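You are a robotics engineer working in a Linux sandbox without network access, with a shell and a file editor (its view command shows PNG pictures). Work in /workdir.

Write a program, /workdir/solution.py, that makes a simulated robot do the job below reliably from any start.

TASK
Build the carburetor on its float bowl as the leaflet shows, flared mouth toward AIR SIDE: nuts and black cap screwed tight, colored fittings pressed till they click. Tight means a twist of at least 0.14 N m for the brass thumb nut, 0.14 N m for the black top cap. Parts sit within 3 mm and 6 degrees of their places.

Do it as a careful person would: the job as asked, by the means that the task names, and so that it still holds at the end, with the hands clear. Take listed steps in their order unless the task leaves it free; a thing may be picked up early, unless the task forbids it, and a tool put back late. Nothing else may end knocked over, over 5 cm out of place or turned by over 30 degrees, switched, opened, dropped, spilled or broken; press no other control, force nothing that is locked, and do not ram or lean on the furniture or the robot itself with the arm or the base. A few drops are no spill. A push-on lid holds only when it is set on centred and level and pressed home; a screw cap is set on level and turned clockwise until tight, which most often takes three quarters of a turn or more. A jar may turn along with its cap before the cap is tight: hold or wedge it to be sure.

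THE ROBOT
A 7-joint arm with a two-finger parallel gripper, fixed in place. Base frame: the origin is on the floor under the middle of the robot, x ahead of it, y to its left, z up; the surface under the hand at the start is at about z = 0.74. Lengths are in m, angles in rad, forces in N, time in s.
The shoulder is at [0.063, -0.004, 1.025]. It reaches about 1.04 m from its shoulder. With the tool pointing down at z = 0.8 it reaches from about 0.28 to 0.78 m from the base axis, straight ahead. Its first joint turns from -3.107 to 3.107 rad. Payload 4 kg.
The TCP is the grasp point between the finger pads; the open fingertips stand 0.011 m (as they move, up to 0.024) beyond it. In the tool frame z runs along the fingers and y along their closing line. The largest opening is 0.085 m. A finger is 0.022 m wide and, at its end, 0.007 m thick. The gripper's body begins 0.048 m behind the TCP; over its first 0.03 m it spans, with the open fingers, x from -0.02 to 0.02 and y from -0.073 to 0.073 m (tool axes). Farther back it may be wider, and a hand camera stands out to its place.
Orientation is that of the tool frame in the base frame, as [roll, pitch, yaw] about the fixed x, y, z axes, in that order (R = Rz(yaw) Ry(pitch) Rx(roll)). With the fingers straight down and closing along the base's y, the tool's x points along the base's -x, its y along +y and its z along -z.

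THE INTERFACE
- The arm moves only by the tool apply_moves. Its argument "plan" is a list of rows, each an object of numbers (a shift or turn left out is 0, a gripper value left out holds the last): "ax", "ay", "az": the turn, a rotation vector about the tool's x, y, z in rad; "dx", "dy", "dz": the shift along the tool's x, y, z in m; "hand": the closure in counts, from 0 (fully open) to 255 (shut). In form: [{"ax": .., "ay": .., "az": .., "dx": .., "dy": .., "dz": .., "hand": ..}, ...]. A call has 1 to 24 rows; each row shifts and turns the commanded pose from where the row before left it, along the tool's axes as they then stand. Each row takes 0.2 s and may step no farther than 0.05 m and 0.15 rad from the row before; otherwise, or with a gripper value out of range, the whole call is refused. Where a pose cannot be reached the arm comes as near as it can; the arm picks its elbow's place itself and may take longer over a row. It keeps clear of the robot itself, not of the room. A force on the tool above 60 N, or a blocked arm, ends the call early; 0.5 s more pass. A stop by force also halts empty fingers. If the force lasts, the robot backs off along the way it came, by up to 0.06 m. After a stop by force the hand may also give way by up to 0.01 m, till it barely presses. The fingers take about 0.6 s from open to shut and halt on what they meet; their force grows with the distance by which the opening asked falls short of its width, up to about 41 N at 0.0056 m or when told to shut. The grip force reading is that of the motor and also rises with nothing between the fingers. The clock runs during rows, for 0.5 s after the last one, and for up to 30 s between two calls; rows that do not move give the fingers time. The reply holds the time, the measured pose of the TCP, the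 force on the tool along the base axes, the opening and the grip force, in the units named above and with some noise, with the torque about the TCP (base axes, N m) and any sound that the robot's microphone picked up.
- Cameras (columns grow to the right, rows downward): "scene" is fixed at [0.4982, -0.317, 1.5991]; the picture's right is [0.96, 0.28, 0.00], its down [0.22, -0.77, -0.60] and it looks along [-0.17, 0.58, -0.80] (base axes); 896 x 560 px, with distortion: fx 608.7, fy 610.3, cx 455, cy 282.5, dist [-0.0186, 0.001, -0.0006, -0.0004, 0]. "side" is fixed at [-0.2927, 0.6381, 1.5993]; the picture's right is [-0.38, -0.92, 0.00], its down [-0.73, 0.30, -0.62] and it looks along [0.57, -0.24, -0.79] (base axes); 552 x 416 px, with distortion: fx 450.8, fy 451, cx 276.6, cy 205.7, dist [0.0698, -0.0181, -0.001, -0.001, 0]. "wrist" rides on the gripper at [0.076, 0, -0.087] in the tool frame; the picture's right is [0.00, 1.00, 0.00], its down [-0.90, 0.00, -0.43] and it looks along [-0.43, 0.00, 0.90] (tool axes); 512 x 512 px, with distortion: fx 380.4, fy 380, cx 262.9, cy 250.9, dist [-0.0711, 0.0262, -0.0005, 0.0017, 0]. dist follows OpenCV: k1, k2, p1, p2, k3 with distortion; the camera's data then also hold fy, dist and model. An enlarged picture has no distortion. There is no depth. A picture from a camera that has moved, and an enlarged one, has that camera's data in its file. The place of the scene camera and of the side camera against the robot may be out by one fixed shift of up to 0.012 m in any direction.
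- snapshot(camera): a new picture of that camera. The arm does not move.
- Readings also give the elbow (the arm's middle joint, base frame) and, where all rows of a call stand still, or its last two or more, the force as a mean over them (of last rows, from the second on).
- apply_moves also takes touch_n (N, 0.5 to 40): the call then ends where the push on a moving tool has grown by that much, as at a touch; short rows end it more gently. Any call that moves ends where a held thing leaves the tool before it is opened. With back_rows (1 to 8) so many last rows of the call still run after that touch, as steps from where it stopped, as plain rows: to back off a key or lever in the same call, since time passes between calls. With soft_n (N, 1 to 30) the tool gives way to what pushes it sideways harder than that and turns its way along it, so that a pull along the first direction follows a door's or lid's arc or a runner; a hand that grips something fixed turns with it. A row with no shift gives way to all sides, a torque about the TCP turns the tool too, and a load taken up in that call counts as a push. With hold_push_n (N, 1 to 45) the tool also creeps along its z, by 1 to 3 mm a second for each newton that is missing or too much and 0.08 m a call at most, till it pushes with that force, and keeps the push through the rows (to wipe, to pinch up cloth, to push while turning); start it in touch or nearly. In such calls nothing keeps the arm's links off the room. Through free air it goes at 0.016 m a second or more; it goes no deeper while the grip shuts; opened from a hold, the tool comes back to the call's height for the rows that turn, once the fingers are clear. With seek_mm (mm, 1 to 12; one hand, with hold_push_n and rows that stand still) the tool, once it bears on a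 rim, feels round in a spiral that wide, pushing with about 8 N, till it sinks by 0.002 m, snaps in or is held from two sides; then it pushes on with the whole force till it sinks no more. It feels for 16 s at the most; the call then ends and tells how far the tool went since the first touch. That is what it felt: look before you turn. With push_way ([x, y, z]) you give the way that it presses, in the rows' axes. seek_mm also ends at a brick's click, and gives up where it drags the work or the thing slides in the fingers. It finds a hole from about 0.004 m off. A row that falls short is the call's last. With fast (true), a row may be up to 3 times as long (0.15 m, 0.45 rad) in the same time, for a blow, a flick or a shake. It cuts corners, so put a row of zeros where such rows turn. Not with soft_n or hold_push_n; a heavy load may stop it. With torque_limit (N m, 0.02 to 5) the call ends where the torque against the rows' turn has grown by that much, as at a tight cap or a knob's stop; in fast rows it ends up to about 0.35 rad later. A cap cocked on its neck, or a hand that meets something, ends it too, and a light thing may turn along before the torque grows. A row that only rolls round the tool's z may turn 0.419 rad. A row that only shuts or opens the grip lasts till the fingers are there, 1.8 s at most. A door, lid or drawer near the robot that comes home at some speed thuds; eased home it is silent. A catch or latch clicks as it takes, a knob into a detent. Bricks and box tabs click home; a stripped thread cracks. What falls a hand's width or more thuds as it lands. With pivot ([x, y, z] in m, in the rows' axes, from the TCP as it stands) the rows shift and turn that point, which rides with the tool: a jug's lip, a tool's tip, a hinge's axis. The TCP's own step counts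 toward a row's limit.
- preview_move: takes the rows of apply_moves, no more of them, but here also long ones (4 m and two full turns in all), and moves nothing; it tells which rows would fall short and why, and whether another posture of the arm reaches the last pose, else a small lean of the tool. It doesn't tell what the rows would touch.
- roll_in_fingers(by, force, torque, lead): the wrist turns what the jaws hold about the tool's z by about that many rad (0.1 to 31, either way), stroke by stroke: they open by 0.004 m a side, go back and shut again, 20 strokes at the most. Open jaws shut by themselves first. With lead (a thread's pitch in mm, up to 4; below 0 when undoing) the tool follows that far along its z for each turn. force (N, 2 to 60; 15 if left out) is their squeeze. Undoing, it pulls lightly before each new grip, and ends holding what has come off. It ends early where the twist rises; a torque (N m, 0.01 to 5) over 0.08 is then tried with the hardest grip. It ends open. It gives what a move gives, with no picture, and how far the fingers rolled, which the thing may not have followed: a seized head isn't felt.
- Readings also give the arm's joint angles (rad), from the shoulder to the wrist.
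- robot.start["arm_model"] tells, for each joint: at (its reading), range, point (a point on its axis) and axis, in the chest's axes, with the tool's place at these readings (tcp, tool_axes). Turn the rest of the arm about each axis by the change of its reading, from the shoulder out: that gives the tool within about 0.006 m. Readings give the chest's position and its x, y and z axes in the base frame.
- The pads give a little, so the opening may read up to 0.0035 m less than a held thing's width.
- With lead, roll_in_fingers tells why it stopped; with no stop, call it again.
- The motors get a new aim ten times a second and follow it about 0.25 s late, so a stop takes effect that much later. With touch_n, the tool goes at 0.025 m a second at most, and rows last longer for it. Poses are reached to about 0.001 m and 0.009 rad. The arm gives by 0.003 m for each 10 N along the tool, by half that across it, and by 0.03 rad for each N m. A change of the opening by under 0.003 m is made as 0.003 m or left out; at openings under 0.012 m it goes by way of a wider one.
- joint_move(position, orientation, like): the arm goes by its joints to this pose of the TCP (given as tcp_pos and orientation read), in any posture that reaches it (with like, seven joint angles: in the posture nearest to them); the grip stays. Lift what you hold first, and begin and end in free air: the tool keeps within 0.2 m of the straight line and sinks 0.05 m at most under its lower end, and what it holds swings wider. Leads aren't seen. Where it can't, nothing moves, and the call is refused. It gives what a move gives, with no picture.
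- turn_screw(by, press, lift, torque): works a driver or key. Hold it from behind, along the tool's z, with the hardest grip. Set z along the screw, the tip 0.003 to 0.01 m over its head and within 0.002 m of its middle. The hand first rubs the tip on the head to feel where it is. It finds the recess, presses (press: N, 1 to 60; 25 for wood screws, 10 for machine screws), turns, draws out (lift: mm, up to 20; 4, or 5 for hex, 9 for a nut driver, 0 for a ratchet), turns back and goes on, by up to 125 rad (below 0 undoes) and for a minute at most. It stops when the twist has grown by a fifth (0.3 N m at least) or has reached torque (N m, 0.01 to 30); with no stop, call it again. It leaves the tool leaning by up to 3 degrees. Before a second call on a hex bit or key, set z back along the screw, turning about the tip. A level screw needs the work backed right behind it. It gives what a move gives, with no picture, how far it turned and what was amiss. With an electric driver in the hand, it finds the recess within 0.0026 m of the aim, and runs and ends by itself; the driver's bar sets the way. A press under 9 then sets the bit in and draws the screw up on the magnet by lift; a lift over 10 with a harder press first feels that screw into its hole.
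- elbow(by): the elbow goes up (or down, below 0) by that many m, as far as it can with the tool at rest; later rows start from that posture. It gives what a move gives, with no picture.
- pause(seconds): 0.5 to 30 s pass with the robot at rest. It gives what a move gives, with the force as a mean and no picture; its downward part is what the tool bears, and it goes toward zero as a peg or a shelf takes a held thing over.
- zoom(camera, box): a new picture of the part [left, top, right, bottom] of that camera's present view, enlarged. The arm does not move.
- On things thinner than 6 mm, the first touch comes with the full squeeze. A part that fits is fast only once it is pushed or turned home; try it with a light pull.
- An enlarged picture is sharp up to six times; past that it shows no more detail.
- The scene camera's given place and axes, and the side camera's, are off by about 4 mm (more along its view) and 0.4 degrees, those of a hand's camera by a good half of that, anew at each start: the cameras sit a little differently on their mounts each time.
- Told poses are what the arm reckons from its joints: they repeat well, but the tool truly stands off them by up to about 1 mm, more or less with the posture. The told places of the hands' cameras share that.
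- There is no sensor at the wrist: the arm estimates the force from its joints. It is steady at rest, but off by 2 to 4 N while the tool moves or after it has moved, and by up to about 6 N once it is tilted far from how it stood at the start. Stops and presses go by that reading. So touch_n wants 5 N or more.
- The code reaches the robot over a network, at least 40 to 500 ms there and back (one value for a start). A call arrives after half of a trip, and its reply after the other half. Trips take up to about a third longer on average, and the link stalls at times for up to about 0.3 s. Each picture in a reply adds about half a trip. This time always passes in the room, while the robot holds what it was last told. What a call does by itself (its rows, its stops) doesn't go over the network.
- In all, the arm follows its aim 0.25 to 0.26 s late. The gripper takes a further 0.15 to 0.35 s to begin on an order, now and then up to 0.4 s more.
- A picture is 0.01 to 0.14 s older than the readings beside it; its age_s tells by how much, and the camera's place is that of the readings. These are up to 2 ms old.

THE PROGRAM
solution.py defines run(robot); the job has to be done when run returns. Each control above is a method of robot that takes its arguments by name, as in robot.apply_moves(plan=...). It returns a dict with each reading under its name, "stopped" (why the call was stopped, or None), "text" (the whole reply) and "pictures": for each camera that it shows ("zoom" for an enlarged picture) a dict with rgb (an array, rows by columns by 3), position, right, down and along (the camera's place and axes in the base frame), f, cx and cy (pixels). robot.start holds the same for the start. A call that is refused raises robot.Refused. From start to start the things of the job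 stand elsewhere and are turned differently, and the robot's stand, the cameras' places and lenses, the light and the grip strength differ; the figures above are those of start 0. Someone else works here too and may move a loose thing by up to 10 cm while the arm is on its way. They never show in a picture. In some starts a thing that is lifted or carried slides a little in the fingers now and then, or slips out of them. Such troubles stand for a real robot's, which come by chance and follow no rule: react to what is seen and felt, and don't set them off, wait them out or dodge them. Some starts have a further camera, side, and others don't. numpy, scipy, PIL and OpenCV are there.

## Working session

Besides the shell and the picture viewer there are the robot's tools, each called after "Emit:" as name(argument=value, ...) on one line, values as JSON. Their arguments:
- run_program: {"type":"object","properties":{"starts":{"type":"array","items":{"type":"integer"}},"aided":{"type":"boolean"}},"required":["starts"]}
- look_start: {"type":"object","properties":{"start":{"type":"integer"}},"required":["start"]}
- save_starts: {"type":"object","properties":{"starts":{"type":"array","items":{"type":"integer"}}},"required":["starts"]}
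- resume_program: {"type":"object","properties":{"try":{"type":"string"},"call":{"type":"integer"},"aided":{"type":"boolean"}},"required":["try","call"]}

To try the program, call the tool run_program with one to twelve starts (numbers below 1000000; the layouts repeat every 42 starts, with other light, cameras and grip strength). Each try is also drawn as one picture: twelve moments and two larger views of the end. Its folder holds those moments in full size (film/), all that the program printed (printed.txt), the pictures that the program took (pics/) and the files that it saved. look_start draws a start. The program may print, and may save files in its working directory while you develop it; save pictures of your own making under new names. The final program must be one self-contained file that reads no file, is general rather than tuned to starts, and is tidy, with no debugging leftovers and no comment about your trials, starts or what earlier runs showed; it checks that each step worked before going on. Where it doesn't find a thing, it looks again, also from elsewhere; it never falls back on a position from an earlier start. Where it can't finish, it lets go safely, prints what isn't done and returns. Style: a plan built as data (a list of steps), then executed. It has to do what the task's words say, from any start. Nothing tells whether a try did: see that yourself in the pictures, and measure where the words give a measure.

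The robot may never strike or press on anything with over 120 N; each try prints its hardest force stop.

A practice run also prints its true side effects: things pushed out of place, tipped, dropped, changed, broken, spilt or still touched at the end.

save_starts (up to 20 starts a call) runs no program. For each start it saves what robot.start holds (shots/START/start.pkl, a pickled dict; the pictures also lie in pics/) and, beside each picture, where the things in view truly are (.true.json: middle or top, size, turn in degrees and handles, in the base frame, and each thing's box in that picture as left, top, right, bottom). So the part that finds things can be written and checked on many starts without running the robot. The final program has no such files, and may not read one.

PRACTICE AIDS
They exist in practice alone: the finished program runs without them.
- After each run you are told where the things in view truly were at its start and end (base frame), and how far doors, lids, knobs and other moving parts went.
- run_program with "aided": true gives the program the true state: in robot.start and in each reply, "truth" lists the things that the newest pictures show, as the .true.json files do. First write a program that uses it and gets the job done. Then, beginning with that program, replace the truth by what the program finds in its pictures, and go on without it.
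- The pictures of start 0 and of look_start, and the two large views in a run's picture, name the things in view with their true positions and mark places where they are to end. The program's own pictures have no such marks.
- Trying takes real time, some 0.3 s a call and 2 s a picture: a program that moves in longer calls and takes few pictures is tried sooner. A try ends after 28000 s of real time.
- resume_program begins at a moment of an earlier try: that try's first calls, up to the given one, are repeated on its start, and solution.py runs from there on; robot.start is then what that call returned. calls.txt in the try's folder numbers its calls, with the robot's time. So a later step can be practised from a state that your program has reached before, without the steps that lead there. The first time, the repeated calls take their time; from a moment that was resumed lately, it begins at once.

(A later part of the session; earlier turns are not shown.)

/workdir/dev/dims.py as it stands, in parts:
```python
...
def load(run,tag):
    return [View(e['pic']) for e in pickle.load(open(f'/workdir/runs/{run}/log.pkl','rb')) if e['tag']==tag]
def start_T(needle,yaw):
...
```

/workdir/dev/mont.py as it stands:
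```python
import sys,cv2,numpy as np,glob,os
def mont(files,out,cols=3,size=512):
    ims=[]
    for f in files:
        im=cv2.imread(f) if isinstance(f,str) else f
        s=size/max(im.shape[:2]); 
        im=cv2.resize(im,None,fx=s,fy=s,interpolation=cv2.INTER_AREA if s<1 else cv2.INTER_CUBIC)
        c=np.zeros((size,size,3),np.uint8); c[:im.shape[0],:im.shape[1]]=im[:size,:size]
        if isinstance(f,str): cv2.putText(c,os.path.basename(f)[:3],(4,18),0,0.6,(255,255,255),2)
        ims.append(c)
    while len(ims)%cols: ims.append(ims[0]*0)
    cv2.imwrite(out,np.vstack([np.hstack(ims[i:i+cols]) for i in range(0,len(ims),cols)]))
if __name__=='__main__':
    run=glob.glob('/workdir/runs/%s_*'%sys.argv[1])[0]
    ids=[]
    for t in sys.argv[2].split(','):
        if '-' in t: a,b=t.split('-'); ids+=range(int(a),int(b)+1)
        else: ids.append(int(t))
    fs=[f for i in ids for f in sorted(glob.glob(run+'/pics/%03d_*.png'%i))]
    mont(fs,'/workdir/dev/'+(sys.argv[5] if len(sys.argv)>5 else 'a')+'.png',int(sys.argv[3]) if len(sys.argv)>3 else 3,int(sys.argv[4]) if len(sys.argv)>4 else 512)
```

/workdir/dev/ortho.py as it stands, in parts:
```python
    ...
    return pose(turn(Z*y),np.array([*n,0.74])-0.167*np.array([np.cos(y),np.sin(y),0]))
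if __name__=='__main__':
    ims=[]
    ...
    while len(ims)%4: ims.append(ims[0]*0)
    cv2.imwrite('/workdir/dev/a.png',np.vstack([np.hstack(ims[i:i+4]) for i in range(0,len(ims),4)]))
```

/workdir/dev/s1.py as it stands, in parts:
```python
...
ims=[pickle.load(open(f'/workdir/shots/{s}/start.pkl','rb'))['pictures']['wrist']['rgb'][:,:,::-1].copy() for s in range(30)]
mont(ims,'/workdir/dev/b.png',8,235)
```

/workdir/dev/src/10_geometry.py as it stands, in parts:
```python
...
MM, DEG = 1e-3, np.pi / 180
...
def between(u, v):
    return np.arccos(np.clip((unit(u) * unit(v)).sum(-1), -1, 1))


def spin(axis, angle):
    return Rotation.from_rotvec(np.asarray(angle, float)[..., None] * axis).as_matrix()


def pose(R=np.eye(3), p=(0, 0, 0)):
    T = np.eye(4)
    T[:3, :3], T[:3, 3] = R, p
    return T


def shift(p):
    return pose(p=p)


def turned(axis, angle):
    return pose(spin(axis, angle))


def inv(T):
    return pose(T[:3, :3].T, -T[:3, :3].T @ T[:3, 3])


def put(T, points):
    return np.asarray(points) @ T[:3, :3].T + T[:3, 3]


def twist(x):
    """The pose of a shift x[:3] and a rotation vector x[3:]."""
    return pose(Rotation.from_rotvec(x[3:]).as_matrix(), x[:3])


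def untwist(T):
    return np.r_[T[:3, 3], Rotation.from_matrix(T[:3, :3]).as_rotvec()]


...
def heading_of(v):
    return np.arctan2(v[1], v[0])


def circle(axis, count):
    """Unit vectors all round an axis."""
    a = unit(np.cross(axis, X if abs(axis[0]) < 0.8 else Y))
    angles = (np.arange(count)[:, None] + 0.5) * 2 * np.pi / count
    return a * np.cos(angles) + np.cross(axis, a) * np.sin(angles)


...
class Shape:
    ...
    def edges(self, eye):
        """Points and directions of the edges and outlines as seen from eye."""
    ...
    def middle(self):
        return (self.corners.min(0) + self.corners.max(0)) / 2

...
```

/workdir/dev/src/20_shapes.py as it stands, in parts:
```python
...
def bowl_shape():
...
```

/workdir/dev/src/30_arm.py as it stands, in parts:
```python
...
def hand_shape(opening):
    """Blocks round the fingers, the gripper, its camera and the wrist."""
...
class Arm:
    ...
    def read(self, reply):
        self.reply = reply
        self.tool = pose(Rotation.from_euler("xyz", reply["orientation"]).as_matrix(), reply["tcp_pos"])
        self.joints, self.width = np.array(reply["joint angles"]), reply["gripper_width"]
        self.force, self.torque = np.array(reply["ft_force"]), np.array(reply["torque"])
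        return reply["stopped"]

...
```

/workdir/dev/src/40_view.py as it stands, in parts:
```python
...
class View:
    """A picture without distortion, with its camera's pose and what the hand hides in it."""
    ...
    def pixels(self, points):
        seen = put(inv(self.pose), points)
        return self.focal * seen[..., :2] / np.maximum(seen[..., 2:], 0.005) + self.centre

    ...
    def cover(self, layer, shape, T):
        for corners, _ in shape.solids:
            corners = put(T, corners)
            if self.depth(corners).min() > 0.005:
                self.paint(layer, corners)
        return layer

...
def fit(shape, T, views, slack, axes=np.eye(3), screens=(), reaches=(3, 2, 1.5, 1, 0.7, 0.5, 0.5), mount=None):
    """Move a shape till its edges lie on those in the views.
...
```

```bash
cd /workdir; head -30 runs/011_start2/out.txt; echo; grep -v "None dq \[ *-\?0\. *-\?0\. *-\?0\. *-\?0\. *-\?0\. *-\?0\. *-\?0\. *\]" runs/011_start29/out.txt | awk 'NR%4==0' | head -40; grep -c . runs/011_start*/out.txt; grep -v None runs/011_start*/out.txt
```

```text
jump True [ 0.885  0.089 -0.099  1.597  0.08   1.014 -0.159]
survey None dq [-0.09  0.   -0.1   0.    0.01 -0.   -0.01] err [ 0.  -0.1  0.2 -0.9  4.  -5.7]
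survey None dq [ 0.11 -0.    0.12  0.   -0.01  0.    0.01] err [ 0.2  0.7 -0.4  0.7 -0.  -0.6]
survey None dq [ 0.33 -0.01  0.34  0.01 -0.01  0.    0.02] err [ 0.4 -0.5 -0.1 -3.  -2.  -5.4]
survey None dq [ 0.31 -0.    0.36  0.01 -0.13  0.01  0.11] err [-0.1  0.6 -0.1 -1.3 -3.  -0.3]
survey None dq [ 0.12 -0.    0.15  0.   -0.05  0.    0.04] err [-0.8  0.1 -0.1 -4.2 -3.   0.7]
survey None dq [-0.02  0.   -0.02 -0.    0.01  0.01 -0.01] err [-0.4 -0.2  0.9 -3.3 -3.  -0.4]
survey None dq [-0.15  0.01 -0.21 -0.01  0.12  0.01 -0.08] err [-1.4 -0.2  0.7 -0.8 -1.  -3. ]
survey None dq [-0.42  0.04 -0.56 -0.01  0.2   0.02 -0.15] err [-1.3 -0.1  0.5 -1.6 -2.  -4.2]
survey None dq [-0.33  0.02 -0.39 -0.01  0.1   0.   -0.08] err [-0.4 -0.9  0.8  1.9  2.  -2.7]
bowl None dq [-0.31  0.02 -0.38 -0.01  0.15  0.01 -0.13] err [-0.5 -0.7  0.7  1.9  2.  -2.7]
bowl None dq [-0.21  0.01 -0.25 -0.01  0.09  0.   -0.08] err [-0.1  0.8 -0.1  3.1  2.   1.1]
bowl None dq [-0.14  0.01 -0.18 -0.    0.2   0.   -0.18] err [-0.2  0.2  0.2  1.9  2.  -0.7]
bowl None dq [-0.3   0.08 -0.61 -0.02  0.45  0.04 -0.31] err [-0.4 -0.1  0.1 -0.  -6.  -3.8]
bowl None dq [-0.44  0.16 -0.86 -0.02  0.61  0.13 -0.44] err [-0.4 -0.6 -0.6 -0.4  2.  -7. ]
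bowl None dq [ 0.24  0.02  0.43  0.01 -0.28  0.03  0.22] err [-0.  -0.8  0.2  1.6 -2.  -1.8]
bowl None dq [ 0.09  0.    0.17  0.   -0.12  0.    0.09] err [ 0.3 -0.2 -0.4 -1.   1.  -5.8]
('spring', None dq [ 0.1  -0.    0.18  0.01 -0.08 -0.01  0.07] err [ 0.9  0.5  0.3 -0.2  3.  -3.8]
('spring', None dq [ 0.09  0.    0.11 -0.   -0.04  0.    0.04] err [ 1.5 -1.   0.6  0.3  0.  -2.8]
('spring', None dq [ 0.04  0.    0.09 -0.01 -0.1   0.01  0.06] err [ 1.9 -0.8 -0.5  0.3  0.  -2.8]
('cap', {' None dq [ 0.07  0.    0.09 -0.01 -0.03  0.01  0.04] err [ 1.8  0.1 -0.2  0.3  0.  -2.8]
('cap', {' None dq [ 0.33  0.02  0.49  0.01 -0.18  0.02  0.17] err [-0.4 -1.9 -0.4  3.6  4.  -2.7]
('cap', {' None dq [ 0.28  0.02  0.42  0.   -0.29  0.03  0.28] err [-0.1 -2.5  0.4  1.6  3.  -6.7]
('cap', {' None dq [-0.11  0.01 -0.13 -0.01  0.16  0.01 -0.15] err [ 2.6  0.6  0.3  0.8  2.  -4.5]
('cap', {' None dq [-0.47  0.13 -0.73 -0.02  0.55  0.11 -0.49] err [-0.7  1.  -0.1  1.6 -3.  -4.7]
('inlet',  None dq [-0.53  0.13 -0.85 -0.03  0.37  0.06 -0.32] err [-0.8  1.5 -0.6  0.6 -3.  -4.7]
('inlet',  None dq [ 0.04  0.    0.07 -0.   -0.03  0.    0.03] err [-0.7 -1.8 -0.4  1.6 -2.  -3.1]
('inlet',  None dq [ 0.02  0.    0.06 -0.01 -0.05  0.    0.03] err [-1.1 -1.7 -0.8  1.6 -2.  -4.1]
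('inlet',  None dq [-0.25  0.05 -0.41 -0.02  0.43  0.05 -0.33] err [ 2.2 -0.3  0.8 -2.   0.  -2. ]
('inlet',  None dq [-0.34  0.15 -0.86 -0.03  0.72  0.15 -0.4 ] err [-1.4  1.6 -0.3 -1.6 -5.  -3.1]

survey None dq [ 0.58 -0.    0.64  0.02 -0.08  0.01  0.08] err [-0.3  0.5 -0.1 -0.3 -1.  -0.1]
survey None dq [-0.05  0.   -0.06 -0.    0.03  0.01 -0.02] err [-1.7 -0.5  0.4 -3.  -6.  -3.9]
bowl None dq [ 0.25 -0.    0.3   0.01 -0.11  0.    0.12] err [-0.9  0.1  0.   5.9 -1.  -4.8]
bowl None dq [ 0.41  0.1   0.83  0.03 -0.58  0.11  0.41] err [ 0.3 -0.1  1.   5.6  2.  -4.3]
('slide',  None dq [ 0.5   0.13  0.88  0.02 -0.65  0.16  0.53] err [ 0.1 -2.5 -0.6  3.6 -0.  -0.6]
('choke',  None dq [ 0.34  0.03  0.58  0.02 -0.26  0.03  0.23] err [ 0.2 -1.   0.2  3.6  2.  -4.9]
('inlet',  None dq [-0.4   0.09 -0.69 -0.01  0.34  0.04 -0.26] err [-1.6  0.3 -0.6 -6.6 -3.  -2.9]
('inlet',  None dq [-0.2   0.07 -0.65 -0.02  0.56  0.06 -0.23] err [-0.   0.5 -0.6 -1.6 -3.  -5.6]
('cap', {' None dq [-0.35  0.04 -0.44 -0.01  0.55  0.04 -0.51] err [  0.6   2.7  -0.3  -0.1   5.  -11.1]
('vent', { None dq [-0.07  0.02 -0.16 -0.02  0.14  0.01 -0.06] err [ -0.1  -1.7  -0.2  -1.6   2.  -11.6]
('needle', None dq [-0.42  0.12 -0.71 -0.02  0.74  0.14 -0.56] err [  0.1   1.   -0.2  -4.    2.1 -14.7]
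('boot', { None dq [-0.54  0.31 -1.15 -0.02  0.97  0.32 -0.66] err [ -1.7  -1.6  -0.5   0.4  -7.  -14.8]
('spring', None dq [-0.58  0.14 -0.78 -0.01  0.94  0.19 -0.85] err [ -2.3   2.8  -0.4   2.    0.  -18.2]
('nut', {' None dq [-0.4   0.11 -0.67 -0.01  0.97  0.18 -0.75] err [ -4.3  -1.1  -0.9   5.2  -3.9 -21.8]
('body', { None dq [-0.81  0.22 -1.1  -0.01  0.77  0.17 -0.69] err [ -5.6   2.3  -0.8   1.   -0.9 -21.5]
('nut', {' None dq [-0.14  0.02 -0.44  0.03  0.39  0.01 -0.16] err [  0.4   7.4   0.2   0.5   5.  -21.4]
('float',  None dq [-0.69  0.14 -0.99  0.    0.48  0.07 -0.39] err [ -8.3  -1.1  -1.3   5.4  -2.  -19.3]
('gasket', None dq [-0.23  0.03 -0.42  0.02  0.3   0.01 -0.21] err [  1.3   8.4   2.3  -1.5   5.  -20.4]
('float',  None dq [-0.26  0.02 -0.44  0.03  0.22  0.   -0.16] err [  2.3   9.2   1.8  -1.6   2.  -17.4]
runs/011_start2/out.txt:67
runs/011_start29/out.txt:79
runs/011_start2/out.txt:jump True [ 0.885  0.089 -0.099  1.597  0.08   1.014 -0.159]
runs/011_start29/out.txt:jump True [ 0.218  0.023  0.157  1.663 -0.002  1.007 -0.002]
```

```bash
cd /workdir; cat > dev/lib.py <<'E'
import glob,pickle,sys
sys.path.insert(0,'/workdir/dev')
exec('\n'.join(open(f).read() for f in sorted(glob.glob('/workdir/dev/src/*.py'))))
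from mont import mont
np.set_printoptions(precision=3,suppress=True,linewidth=180)
def toolof(r): return pose(Rotation.from_euler('xyz',r['orientation']).as_matrix(),r['tcp_pos'])
def overlay(v,sh,T,col=(255,0,255),im=None,scale=1.5):
    if im is None: im=cv2.resize(v.rgb[:,:,::-1],None,fx=scale,fy=scale,interpolation=cv2.INTER_CUBIC)
    P,D=sh.edges(put(inv(T),v.pose[:3,3]))
    for u in v.pixels(put(T,P)):
        if np.abs(u).max()<3000: cv2.circle(im,tuple((((u+.5)*scale-.5)*16).astype(int)),20,col,-1,cv2.LINE_AA,4)
    return im
E
python3 - <<'E'
import sys; sys.path.insert(0,'dev')
from lib import *
D=pickle.load(open('runs/011_start29/log.pkl','rb'))
prev=None;L=[];M=[]
for tag,n,kw,r in D['log']:
    if n=='apply_moves' and prev is not None: L.append((prev,kw['plan'],toolof(r)))
    if 'tcp_pos' in r: prev=toolof(r)
    elif 'pictures' in r and tag!='fixed': M.append(untwist(inv(prev)@View(list(r['pictures'].values())[0]).told))
M=np.array(M)*1000; print('mount',M.mean(0),M.std(0), untwist(inv(toolof(D['start']))@View(D['start']['pictures']['wrist']).told)*1000)
def sim(T,rows,qp,qr,mode):
    for w in rows:
        x=np.array([w[k] for k in ('dx','dy','dz','ax','ay','az')])
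        if qp: x[:3]=np.round(x[:3]/qp)*qp
        if qr: x[3:]=np.round(x[3:]/qr)*qr
        T=T@twist(x)
    return T
for qp,qr in [(0,0),(1e-4,1e-3),(1e-3,1e-3),(1e-3,.5*DEG),(1e-3,.01),(5e-4,.005),(1e-4,1e-4)]:
    E=np.array([untwist(inv(sim(a,rows,qp,qr,0))@b) for a,rows,b in L])*1000
    print(qp,qr,E.mean(0),E.std(0))
print([r['text'] for t,n,k,r in D['log'] if n=='apply_moves'][3])
E
```

```text
mount [  75.495    0.016  -86.27  -349.029 -349.264 1542.388] [0.6   0.55  0.307 1.476 1.658 1.055] [  76.       0.406  -86.1   -346.516 -347.954 1542.134]
0 0 [ 0.013 -0.033 -0.023 -0.421 -0.287 -0.344] [0.587 0.599 0.599 2.477 2.461 3.374]
0.0001 0.001 [-0.019 -0.032 -0.021 -0.255 -0.148 -0.644] [0.605 0.563 0.593 2.594 2.66  5.029]
0.001 0.001 [-0.303  0.2   -0.303 -0.255 -0.148 -0.644] [1.99  1.826 1.593 2.594 2.66  5.029]
0.001 0.008726646259971648 [ -0.355   0.193  -0.463   0.277  -4.89  -14.374] [ 2.352  2.081  1.697 12.574  9.974 51.838]
0.001 0.01 [-0.173  0.296 -0.097  7.087 11.319 -3.312] [ 2.173  1.99   2.092 23.751 24.563 32.232]
0.0005 0.005 [ 0.075  0.006 -0.126 -1.116 -1.158  1.364] [ 0.972  1.03   0.964  4.79   3.132 23.775]
0.0001 0.0001 [-0.011 -0.036 -0.023 -0.432 -0.288 -0.202] [0.592 0.57  0.597 2.479 2.448 3.421]
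time: 17.0
tcp_pos: [0.5109, -0.3805, 1.1505]
orientation: [-3.14, -0.749, -0.637]
ft_force: [-3.2, -0.1, 0.4]
torque: [0.02, -0.27, 0.29]
gripper_width: 0.0851
grasp_force: 0.1
joint angles: [-0.312, 0.176, 0.518, 1.613, -0.321, 0.651, 0.337]
elbow: [0.131, -0.0301, 1.438]
joints allow a turn about the tool's z of: [4.014, -2.967]
chest position: [0.0, -0.0001, 1.0248]
chest axes: [[1.0, 0.0, 0.0], [0.0, 1.0, 0.0], [0.0, 0.0, 1.0]]
```

```bash
cd /workdir; python3 - <<'E'
import sys; sys.path.insert(0,'dev')
from lib import *
for run in ('011_start29','011_start2'):
    D=pickle.load(open(f'runs/{run}/log.pkl','rb'))
    prev=None;S=[];cmd=np.eye(4);nc=0
    for tag,n,kw,r in D['log']:
        if n=='apply_moves':
            nc+=1
            for w in kw['plan']: cmd=cmd@twist(np.array([w[k] for k in ('dx','dy','dz','ax','ay','az')]))
        if 'tcp_pos' in r: prev=toolof(r); q=r['joint angles']
        elif 'pictures' in r and tag!='fixed':
            S.append((prev,View(list(r['pictures'].values())[0]).told,cmd,nc,q)); cmd=np.eye(4); nc=0
    m=twist(np.mean([untwist(inv(a)@c) for a,c,*_ in S],0))
    E1=[];E2=[]
    for p,s in zip(S,S[1:]):
        if s[3]==1:
            E1.append(untwist(inv(p[0]@s[2])@s[0])); E2.append(untwist(inv(p[1]@inv(m)@s[2])@s[1]@inv(m)))
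    print('tcp',np.std(E1,0)*1000,np.mean(E1,0)*1000,'cam',np.std(E2,0)*1000,np.mean(E2,0)*1000,len(E1))
    for a,c,_,_,q in S[:22]:
        t=c@inv(m); print(np.array(q),(a[:3,3]-t[:3,3])*1000,Rotation.from_matrix(a[:3,:3]@t[:3,:3].T).as_rotvec()*1000)
E
```

```text
tcp [0.628 0.489 0.625 2.36  2.623 3.909] [-0.066  0.018  0.047 -0.858  0.474 -1.069] cam [0.626 0.544 0.646 2.257 2.534 3.336] [ 0.198 -0.071  0.097 -0.439  0.588 -0.309] 35
[ 0.218  0.024  0.157  1.663  0.     1.007 -0.002] [ 0.551 -0.312  0.087] [ 1.737 -1.168  0.073]
[-0.065  0.035  0.401  1.655 -0.056  1.016  0.103] [ 0.519 -0.767  0.245] [ 3.059 -2.09  -0.636]
[-0.363  0.075  0.641  1.621 -0.143  1.026  0.225] [ 0.225 -0.739  0.241] [ 1.346 -1.112 -0.034]
[-0.312  0.176  0.518  1.613 -0.321  0.651  0.337] [ 1.    -0.495  0.187] [ 1.514 -1.438  0.737]
[ 0.031  0.14   0.318  1.649 -0.154  0.614  0.152] [ 1.022 -0.059  0.084] [ 1.114 -0.686 -1.111]
[ 0.429  0.145  0.066  1.635  0.044  0.613 -0.066] [ 0.815 -0.44   1.285] [ 0.074 -2.481  0.346]
[ 0.82   0.185 -0.056  1.587  0.154  0.635 -0.201] [0.258 0.512 0.203] [ 0.009 -1.046 -0.05 ]
[ 0.909  0.101 -0.175  1.583  0.094  1.023 -0.178] [ 0.451 -0.007  0.113] [ 1.322 -1.373 -1.027]
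[ 0.614  0.047  0.04   1.639  0.035  1.014 -0.086] [ 0.867 -0.208 -0.043] [0.106 0.673 0.363]
[ 0.211  0.463  0.215  1.817 -0.248  0.44   0.222] [ 1.025 -0.233  0.416] [ 1.238  0.5   -1.357]
[-0.045  0.773 -0.176  1.126  0.03   1.23   1.377] [ 0.425 -0.318  0.042] [ 1.336 -1.676  1.77 ]
[-0.134  0.75  -0.435  1.234  0.311  1.218  2.363] [ 1.176 -0.659 -0.004] [ 0.078 -1.198  0.959]
[ 0.443  0.806  0.827  1.265 -0.578  1.307 -2.162] [0.763 0.156 0.202] [-0.594 -1.74  -2.234]
[ 0.36   0.81   0.593  1.14  -0.337  1.272 -1.168] [ 0.717 -0.122 -0.125] [ 0.321 -1.354  1.002]
[-0.281  0.782  0.881  1.539 -0.646  1.129 -1.45 ] [ 0.501 -0.704  0.022] [ 1.443 -1.609 -0.802]
[-0.529  0.492  0.314  1.911 -0.34   0.476  0.319] [ 0.641 -0.473  0.607] [-0.412 -2.682  1.445]
[-0.86   0.665 -0.211  1.513  0.155  0.977  1.855] [ 0.417 -0.57   0.266] [ 0.732 -2.116  0.909]
[-0.248  0.787  0.503  1.407 -0.401  1.049 -1.665] [ 1.149 -0.033 -0.257] [ 2.382 -0.248 -0.032]
[-0.534  0.585 -0.042  1.801  0.047  0.452 -0.03 ] [ 0.177 -0.322 -0.003] [ 3.091 -2.028 -2.55 ]
[-0.791  0.831 -0.578  1.388  0.48   1.059  1.637] [ 0.695 -0.923  0.075] [ 0.428 -2.176  1.655]
[-0.436  1.     0.215  0.766 -0.18   1.389 -1.895] [ 0.991 -0.692  1.333] [ 0.642 -1.4    0.12 ]
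[-0.616  0.761 -0.236  1.344  0.243  0.757 -0.157] [ 0.269 -0.308  0.068] [ 0.556 -0.052  0.611]
tcp [0.488 0.681 0.57  2.767 3.133 2.967] [-0.106 -0.108 -0.067 -1.033  0.3   -0.557] cam [0.567 0.575 0.548 2.438 2.696 3.015] [-0.042  0.043  0.086 -1.163  0.591  0.134] 33
[ 0.885  0.089 -0.099  1.597  0.08   1.014 -0.159] [ 0.109 -0.127 -0.052] [ 0.545 -1.634  0.144]
[ 0.59   0.042  0.119  1.644  0.026  1.011 -0.073] [ 0.471 -0.798  0.072] [ 1.676  0.778 -1.339]
[ 0.302  0.024  0.344  1.662 -0.014  1.012  0.023] [ 0.358 -0.471 -0.003] [-0.354 -0.32  -1.167]
[ 0.48   0.143  0.365  1.642 -0.096  0.62   0.065] [ 0.207 -0.227  0.218] [-0.004 -0.641  0.373]
[ 0.796  0.166  0.148  1.606  0.054  0.627 -0.112] [0.047 0.126 0.118] [ 1.072 -0.196 -7.022]
[ 1.225  0.232 -0.023  1.525  0.168  0.649 -0.232] [0.09  0.118 0.116] [-0.173 -0.08  -0.434]
[ 1.534  0.3   -0.206  1.443  0.279  0.677 -0.312] [-0.566  0.062 -0.391] [-0.174 -1.96  -1.024]
[ 1.445  0.25  -0.559  1.443  0.271  1.065 -0.321] [-0.427 -0.656  0.185] [ 1.025 -1.851  1.021]
[ 1.11   0.166 -0.394  1.524  0.175  1.031 -0.257] [-0.169 -0.324 -0.064] [-0.109  0.045 -0.278]
[ 0.791  0.421 -0.18   1.897  0.201  0.389 -0.18 ] [ 0.388 -0.537 -0.28 ] [ 0.003 -0.66  -0.196]
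[ 0.602  0.78  -0.607  1.241  0.346  1.21   1.154] [-0.297 -0.594  0.25 ] [-2.25  -2.275  2.462]
[ 0.515  0.803 -0.859  1.344  0.606  1.265  2.135] [-0.064 -0.687  0.121] [-1.06  -1.221  2.35 ]
[ 1.138  0.663  0.433  1.377 -0.283  1.161 -2.346] [ 0.029 -0.176 -0.262] [ 0.877 -1.118 -2.984]
[ 1.038  0.702  0.173  1.255 -0.012  1.176 -1.37 ] [-0.259 -0.213 -0.011] [ 0.381 -0.433  0.987]
[ 0.267  0.909  0.089  1.094 -0.096  0.841  0.061] [ 0.203 -0.313 -0.123] [ 0.457 -0.76  -0.495]
[ 0.532  0.574  0.421  1.768 -0.293  0.86  -1.691] [-0.141 -0.557 -0.274] [-0.333 -0.875 -0.338]
[ 0.175  0.414 -0.133  2.103  0.166  0.33  -0.152] [ 0.133 -0.505 -0.022] [-0.111 -0.731 -0.398]
[-0.157  0.679 -0.731  1.744  0.552  0.935  1.484] [-0.298 -0.133 -0.032] [-0.844 -0.65  -0.666]
[ 0.34   0.857  0.058  1.065 -0.045  1.22  -1.944] [-0.176 -0.357  0.041] [ 0.942 -0.977 -1.004]
[ 0.091  0.698 -0.414  1.522  0.431  0.702 -0.332] [ 0.352 -0.076 -0.28 ] [-0.943 -0.24  -0.224]
[ 0.023  1.007 -0.864  1.049  0.723  1.358  1.578] [ 0.223 -0.704  0.193] [ 1.312 -0.558 -0.142]
[ 0.403  0.805  0.002  1.19   0.     1.141 -1.972] [ 0.185 -0.194 -0.209] [-0.291 -2.786 -2.456]
```

```bash
cd /workdir; cat > dev/d3.py <<'E'
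from lib import *
NAMES={'float':'float','gasket':'gasket','body':'body','spring':'spring','slide':'slide','needle':'needle','nut':'nut','top cap':'cap','boot':'boot','choke':'choke','vent':'vent','inlet':'inlet'}
def kind_of(t): return next((v for k,v in NAMES.items() if k in t['name']),None)
NOM=pose(np.array([[0,1,0],[-0.9024,0,-0.4309],[-0.4309,0,0.9024]]).T,(.076,0,-.0865))
def mkview(r,err=np.zeros(6)):
    v=View(list(r['pictures'].values())[0]); v.pose=v.told@twist(err); v.tool=v.told@inv(NOM); v.cover(v.blind,hand_shape(.085),v.tool); return v
def load(run):
    D=pickle.load(open(f'/workdir/runs/{run}/log.pkl','rb')); P=[(t,r) for t,n,k,r in D['log'] if 'pictures' in r and r['pictures']]
    V=[mkview(r) for t,r in P if t=='bowl']; err=np.zeros(6); sh=bowl_shape()
    B,m=fit(sh,D['B'],V,(5,5,3,0,0,3),reaches=(5,4,3,2,1.5,1,1,.7,.5,.5),mount=err)
    S={}
    for t,r in P:
        if isinstance(t,tuple): S.setdefault((t[0],tuple(t[1]['centre'])),(t[1],[]))[1].append(mkview(r,err))
    D.update(bowl=B,err=err,met=m,bviews=V,sets=[(k[0],t,v) for k,(t,v) in S.items()],survey=[mkview(r,err) for t,r in P if t=='survey'],fixed=[View(list(r['pictures'].values())[0]) for t,r in P if t=='fixed'])
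    return D
def truthT(k,t,sh,dz=0):
    R=spin(Z,t['yaw']*DEG)@spin(Y,t['tilt']*DEG if t['tilt']>10 else 0)
    return pose(R,np.array(t['centre'])+dz*Z-R@(sh.middle*(1,0,1)+(0,sh.middle[1],0)))
if __name__=='__main__':
    ims=[]
    for run in sys.argv[1:]:
        D=load(run); print(D['bowl'][:3,3],D['err']*1000,D['met'])
        for k,t,V in D['sets']:
            sh=globals()[k+'_shape'](); T0=truthT(k,t,sh,D['bowl'][2,3]-.74); best=None
            for a in (range(0,360,30) if t['tilt']>10 else (0,)):
                c=put(T0,sh.middle); T=shift(c)@turned(Z,a*DEG)@shift(-c)@T0
                T,m=fit(sh,T,V,(2,2,1,1,1,15),reaches=(3,3,2,2,1.5,1,.7,.5,.5))
                if best is None or m>best[1]: best=T,m,a
            T,m,a=best; print(k,len(V),'met %.2f'%m,a,(put(T,sh.middle)-t['centre'])*1000,'tilt %.1f'%(between(T[:3,2],Z)/DEG),t['yaw'],'%.1f'%(heading_of(T[:3,2] if t['tilt']>10 else T[:3,0])/DEG))
            ims+=[overlay(v,sh,T) for v in V[:2]]
    mont(ims[:15],'/workdir/dev/a.png',5,400); mont(ims[15:30],'/workdir/dev/b.png',5,400)
E
cd dev; python3 d3.py 011_start29 011_start2
```

```text
[0.649 0.036 0.739] [-1.032  1.523  3.718 -1.36  -0.83   0.373] 0.9367283
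slide 3 met 0.78 0 [-0.024  0.608 -0.695] tilt 0.4 57.0 57.0
choke 3 met 0.88 270 [-0.192  0.532 -0.893] tilt 91.7 -130.0 149.9
inlet 3 met 0.95 0 [-0.406  0.499 -0.336] tilt 0.2 -90.0 -90.0
cap 3 met 0.85 0 [-0.899  0.633 -0.976] tilt 0.3 -24.0 -24.0
vent 3 met 0.90 0 [-0.459  0.334 -0.021] tilt 1.0 -90.0 -90.2
needle 3 met 0.84 0 [-0.399  0.212  0.026] tilt 2.8 -90.0 -90.1
boot 3 met 0.91 0 [-0.249  0.269 -0.648] tilt 89.9 28.0 27.9
spring 3 met 0.71 0 [-0.91  -0.132  0.693] tilt 0.1 95.0 95.0
nut 1 met 0.92 180 [-1.335  0.414 -1.615] tilt 89.6 -149.0 31.6
body 3 met 0.82 0 [-0.534  0.262 -0.733] tilt 0.0 -168.0 -168.1
nut 3 met 0.91 180 [-0.95   1.177 -0.874] tilt 89.5 98.0 -82.3
float 1 met 0.88 0 [-1.412 -0.454 -1.829] tilt 0.3 -130.0 -130.6
gasket 3 met 0.85 0 [-0.901  0.305 -0.804] tilt 0.4 -90.0 -90.1
float 3 met 0.75 0 [-1.127  0.503 -1.322] tilt 0.9 -70.0 -70.8
[0.399 0.449 0.738] [ 0.052  0.013  2.001 -2.457  1.294 -1.21 ] 0.91887575
spring 1 met 0.90 0 [-1.714 -0.297 -2.098] tilt 1.0 -107.0 -106.7
cap 3 met 0.80 0 [-0.101 -0.128 -1.291] tilt 0.6 -31.0 -31.1
inlet 3 met 0.95 0 [ 0.26   0.24  -1.027] tilt 0.1 -45.0 -45.0
vent 3 met 0.88 0 [-0.068  0.688 -0.321] tilt 0.7 -45.0 -45.1
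slide 1 met 0.97 0 [ 0.011  0.665 -2.072] tilt 0.1 -27.0 -27.0
choke 3 met 0.93 270 [ 0.005  0.265 -1.254] tilt 91.6 -11.0 -90.5
needle 3 met 0.85 0 [ 0.184  0.186 -0.307] tilt 2.3 -45.0 -45.3
body 3 met 0.85 0 [-0.177  0.064 -1.344] tilt 0.1 -169.0 -168.9
nut 3 met 0.91 180 [-0.377  0.    -1.368] tilt 89.1 79.0 -100.8
nut 2 met 0.91 180 [-0.254 -0.238 -1.579] tilt 90.0 -121.0 58.6
float 3 met 0.76 0 [-0.379  0.396 -1.119] tilt 1.5 -64.0 -64.2
gasket 3 met 0.88 0 [ 0.293  0.634 -1.209] tilt 0.4 -40.0 -40.4
float 3 met 0.78 0 [ 0.162  0.342 -1.354] tilt 0.3 90.0 89.4
```

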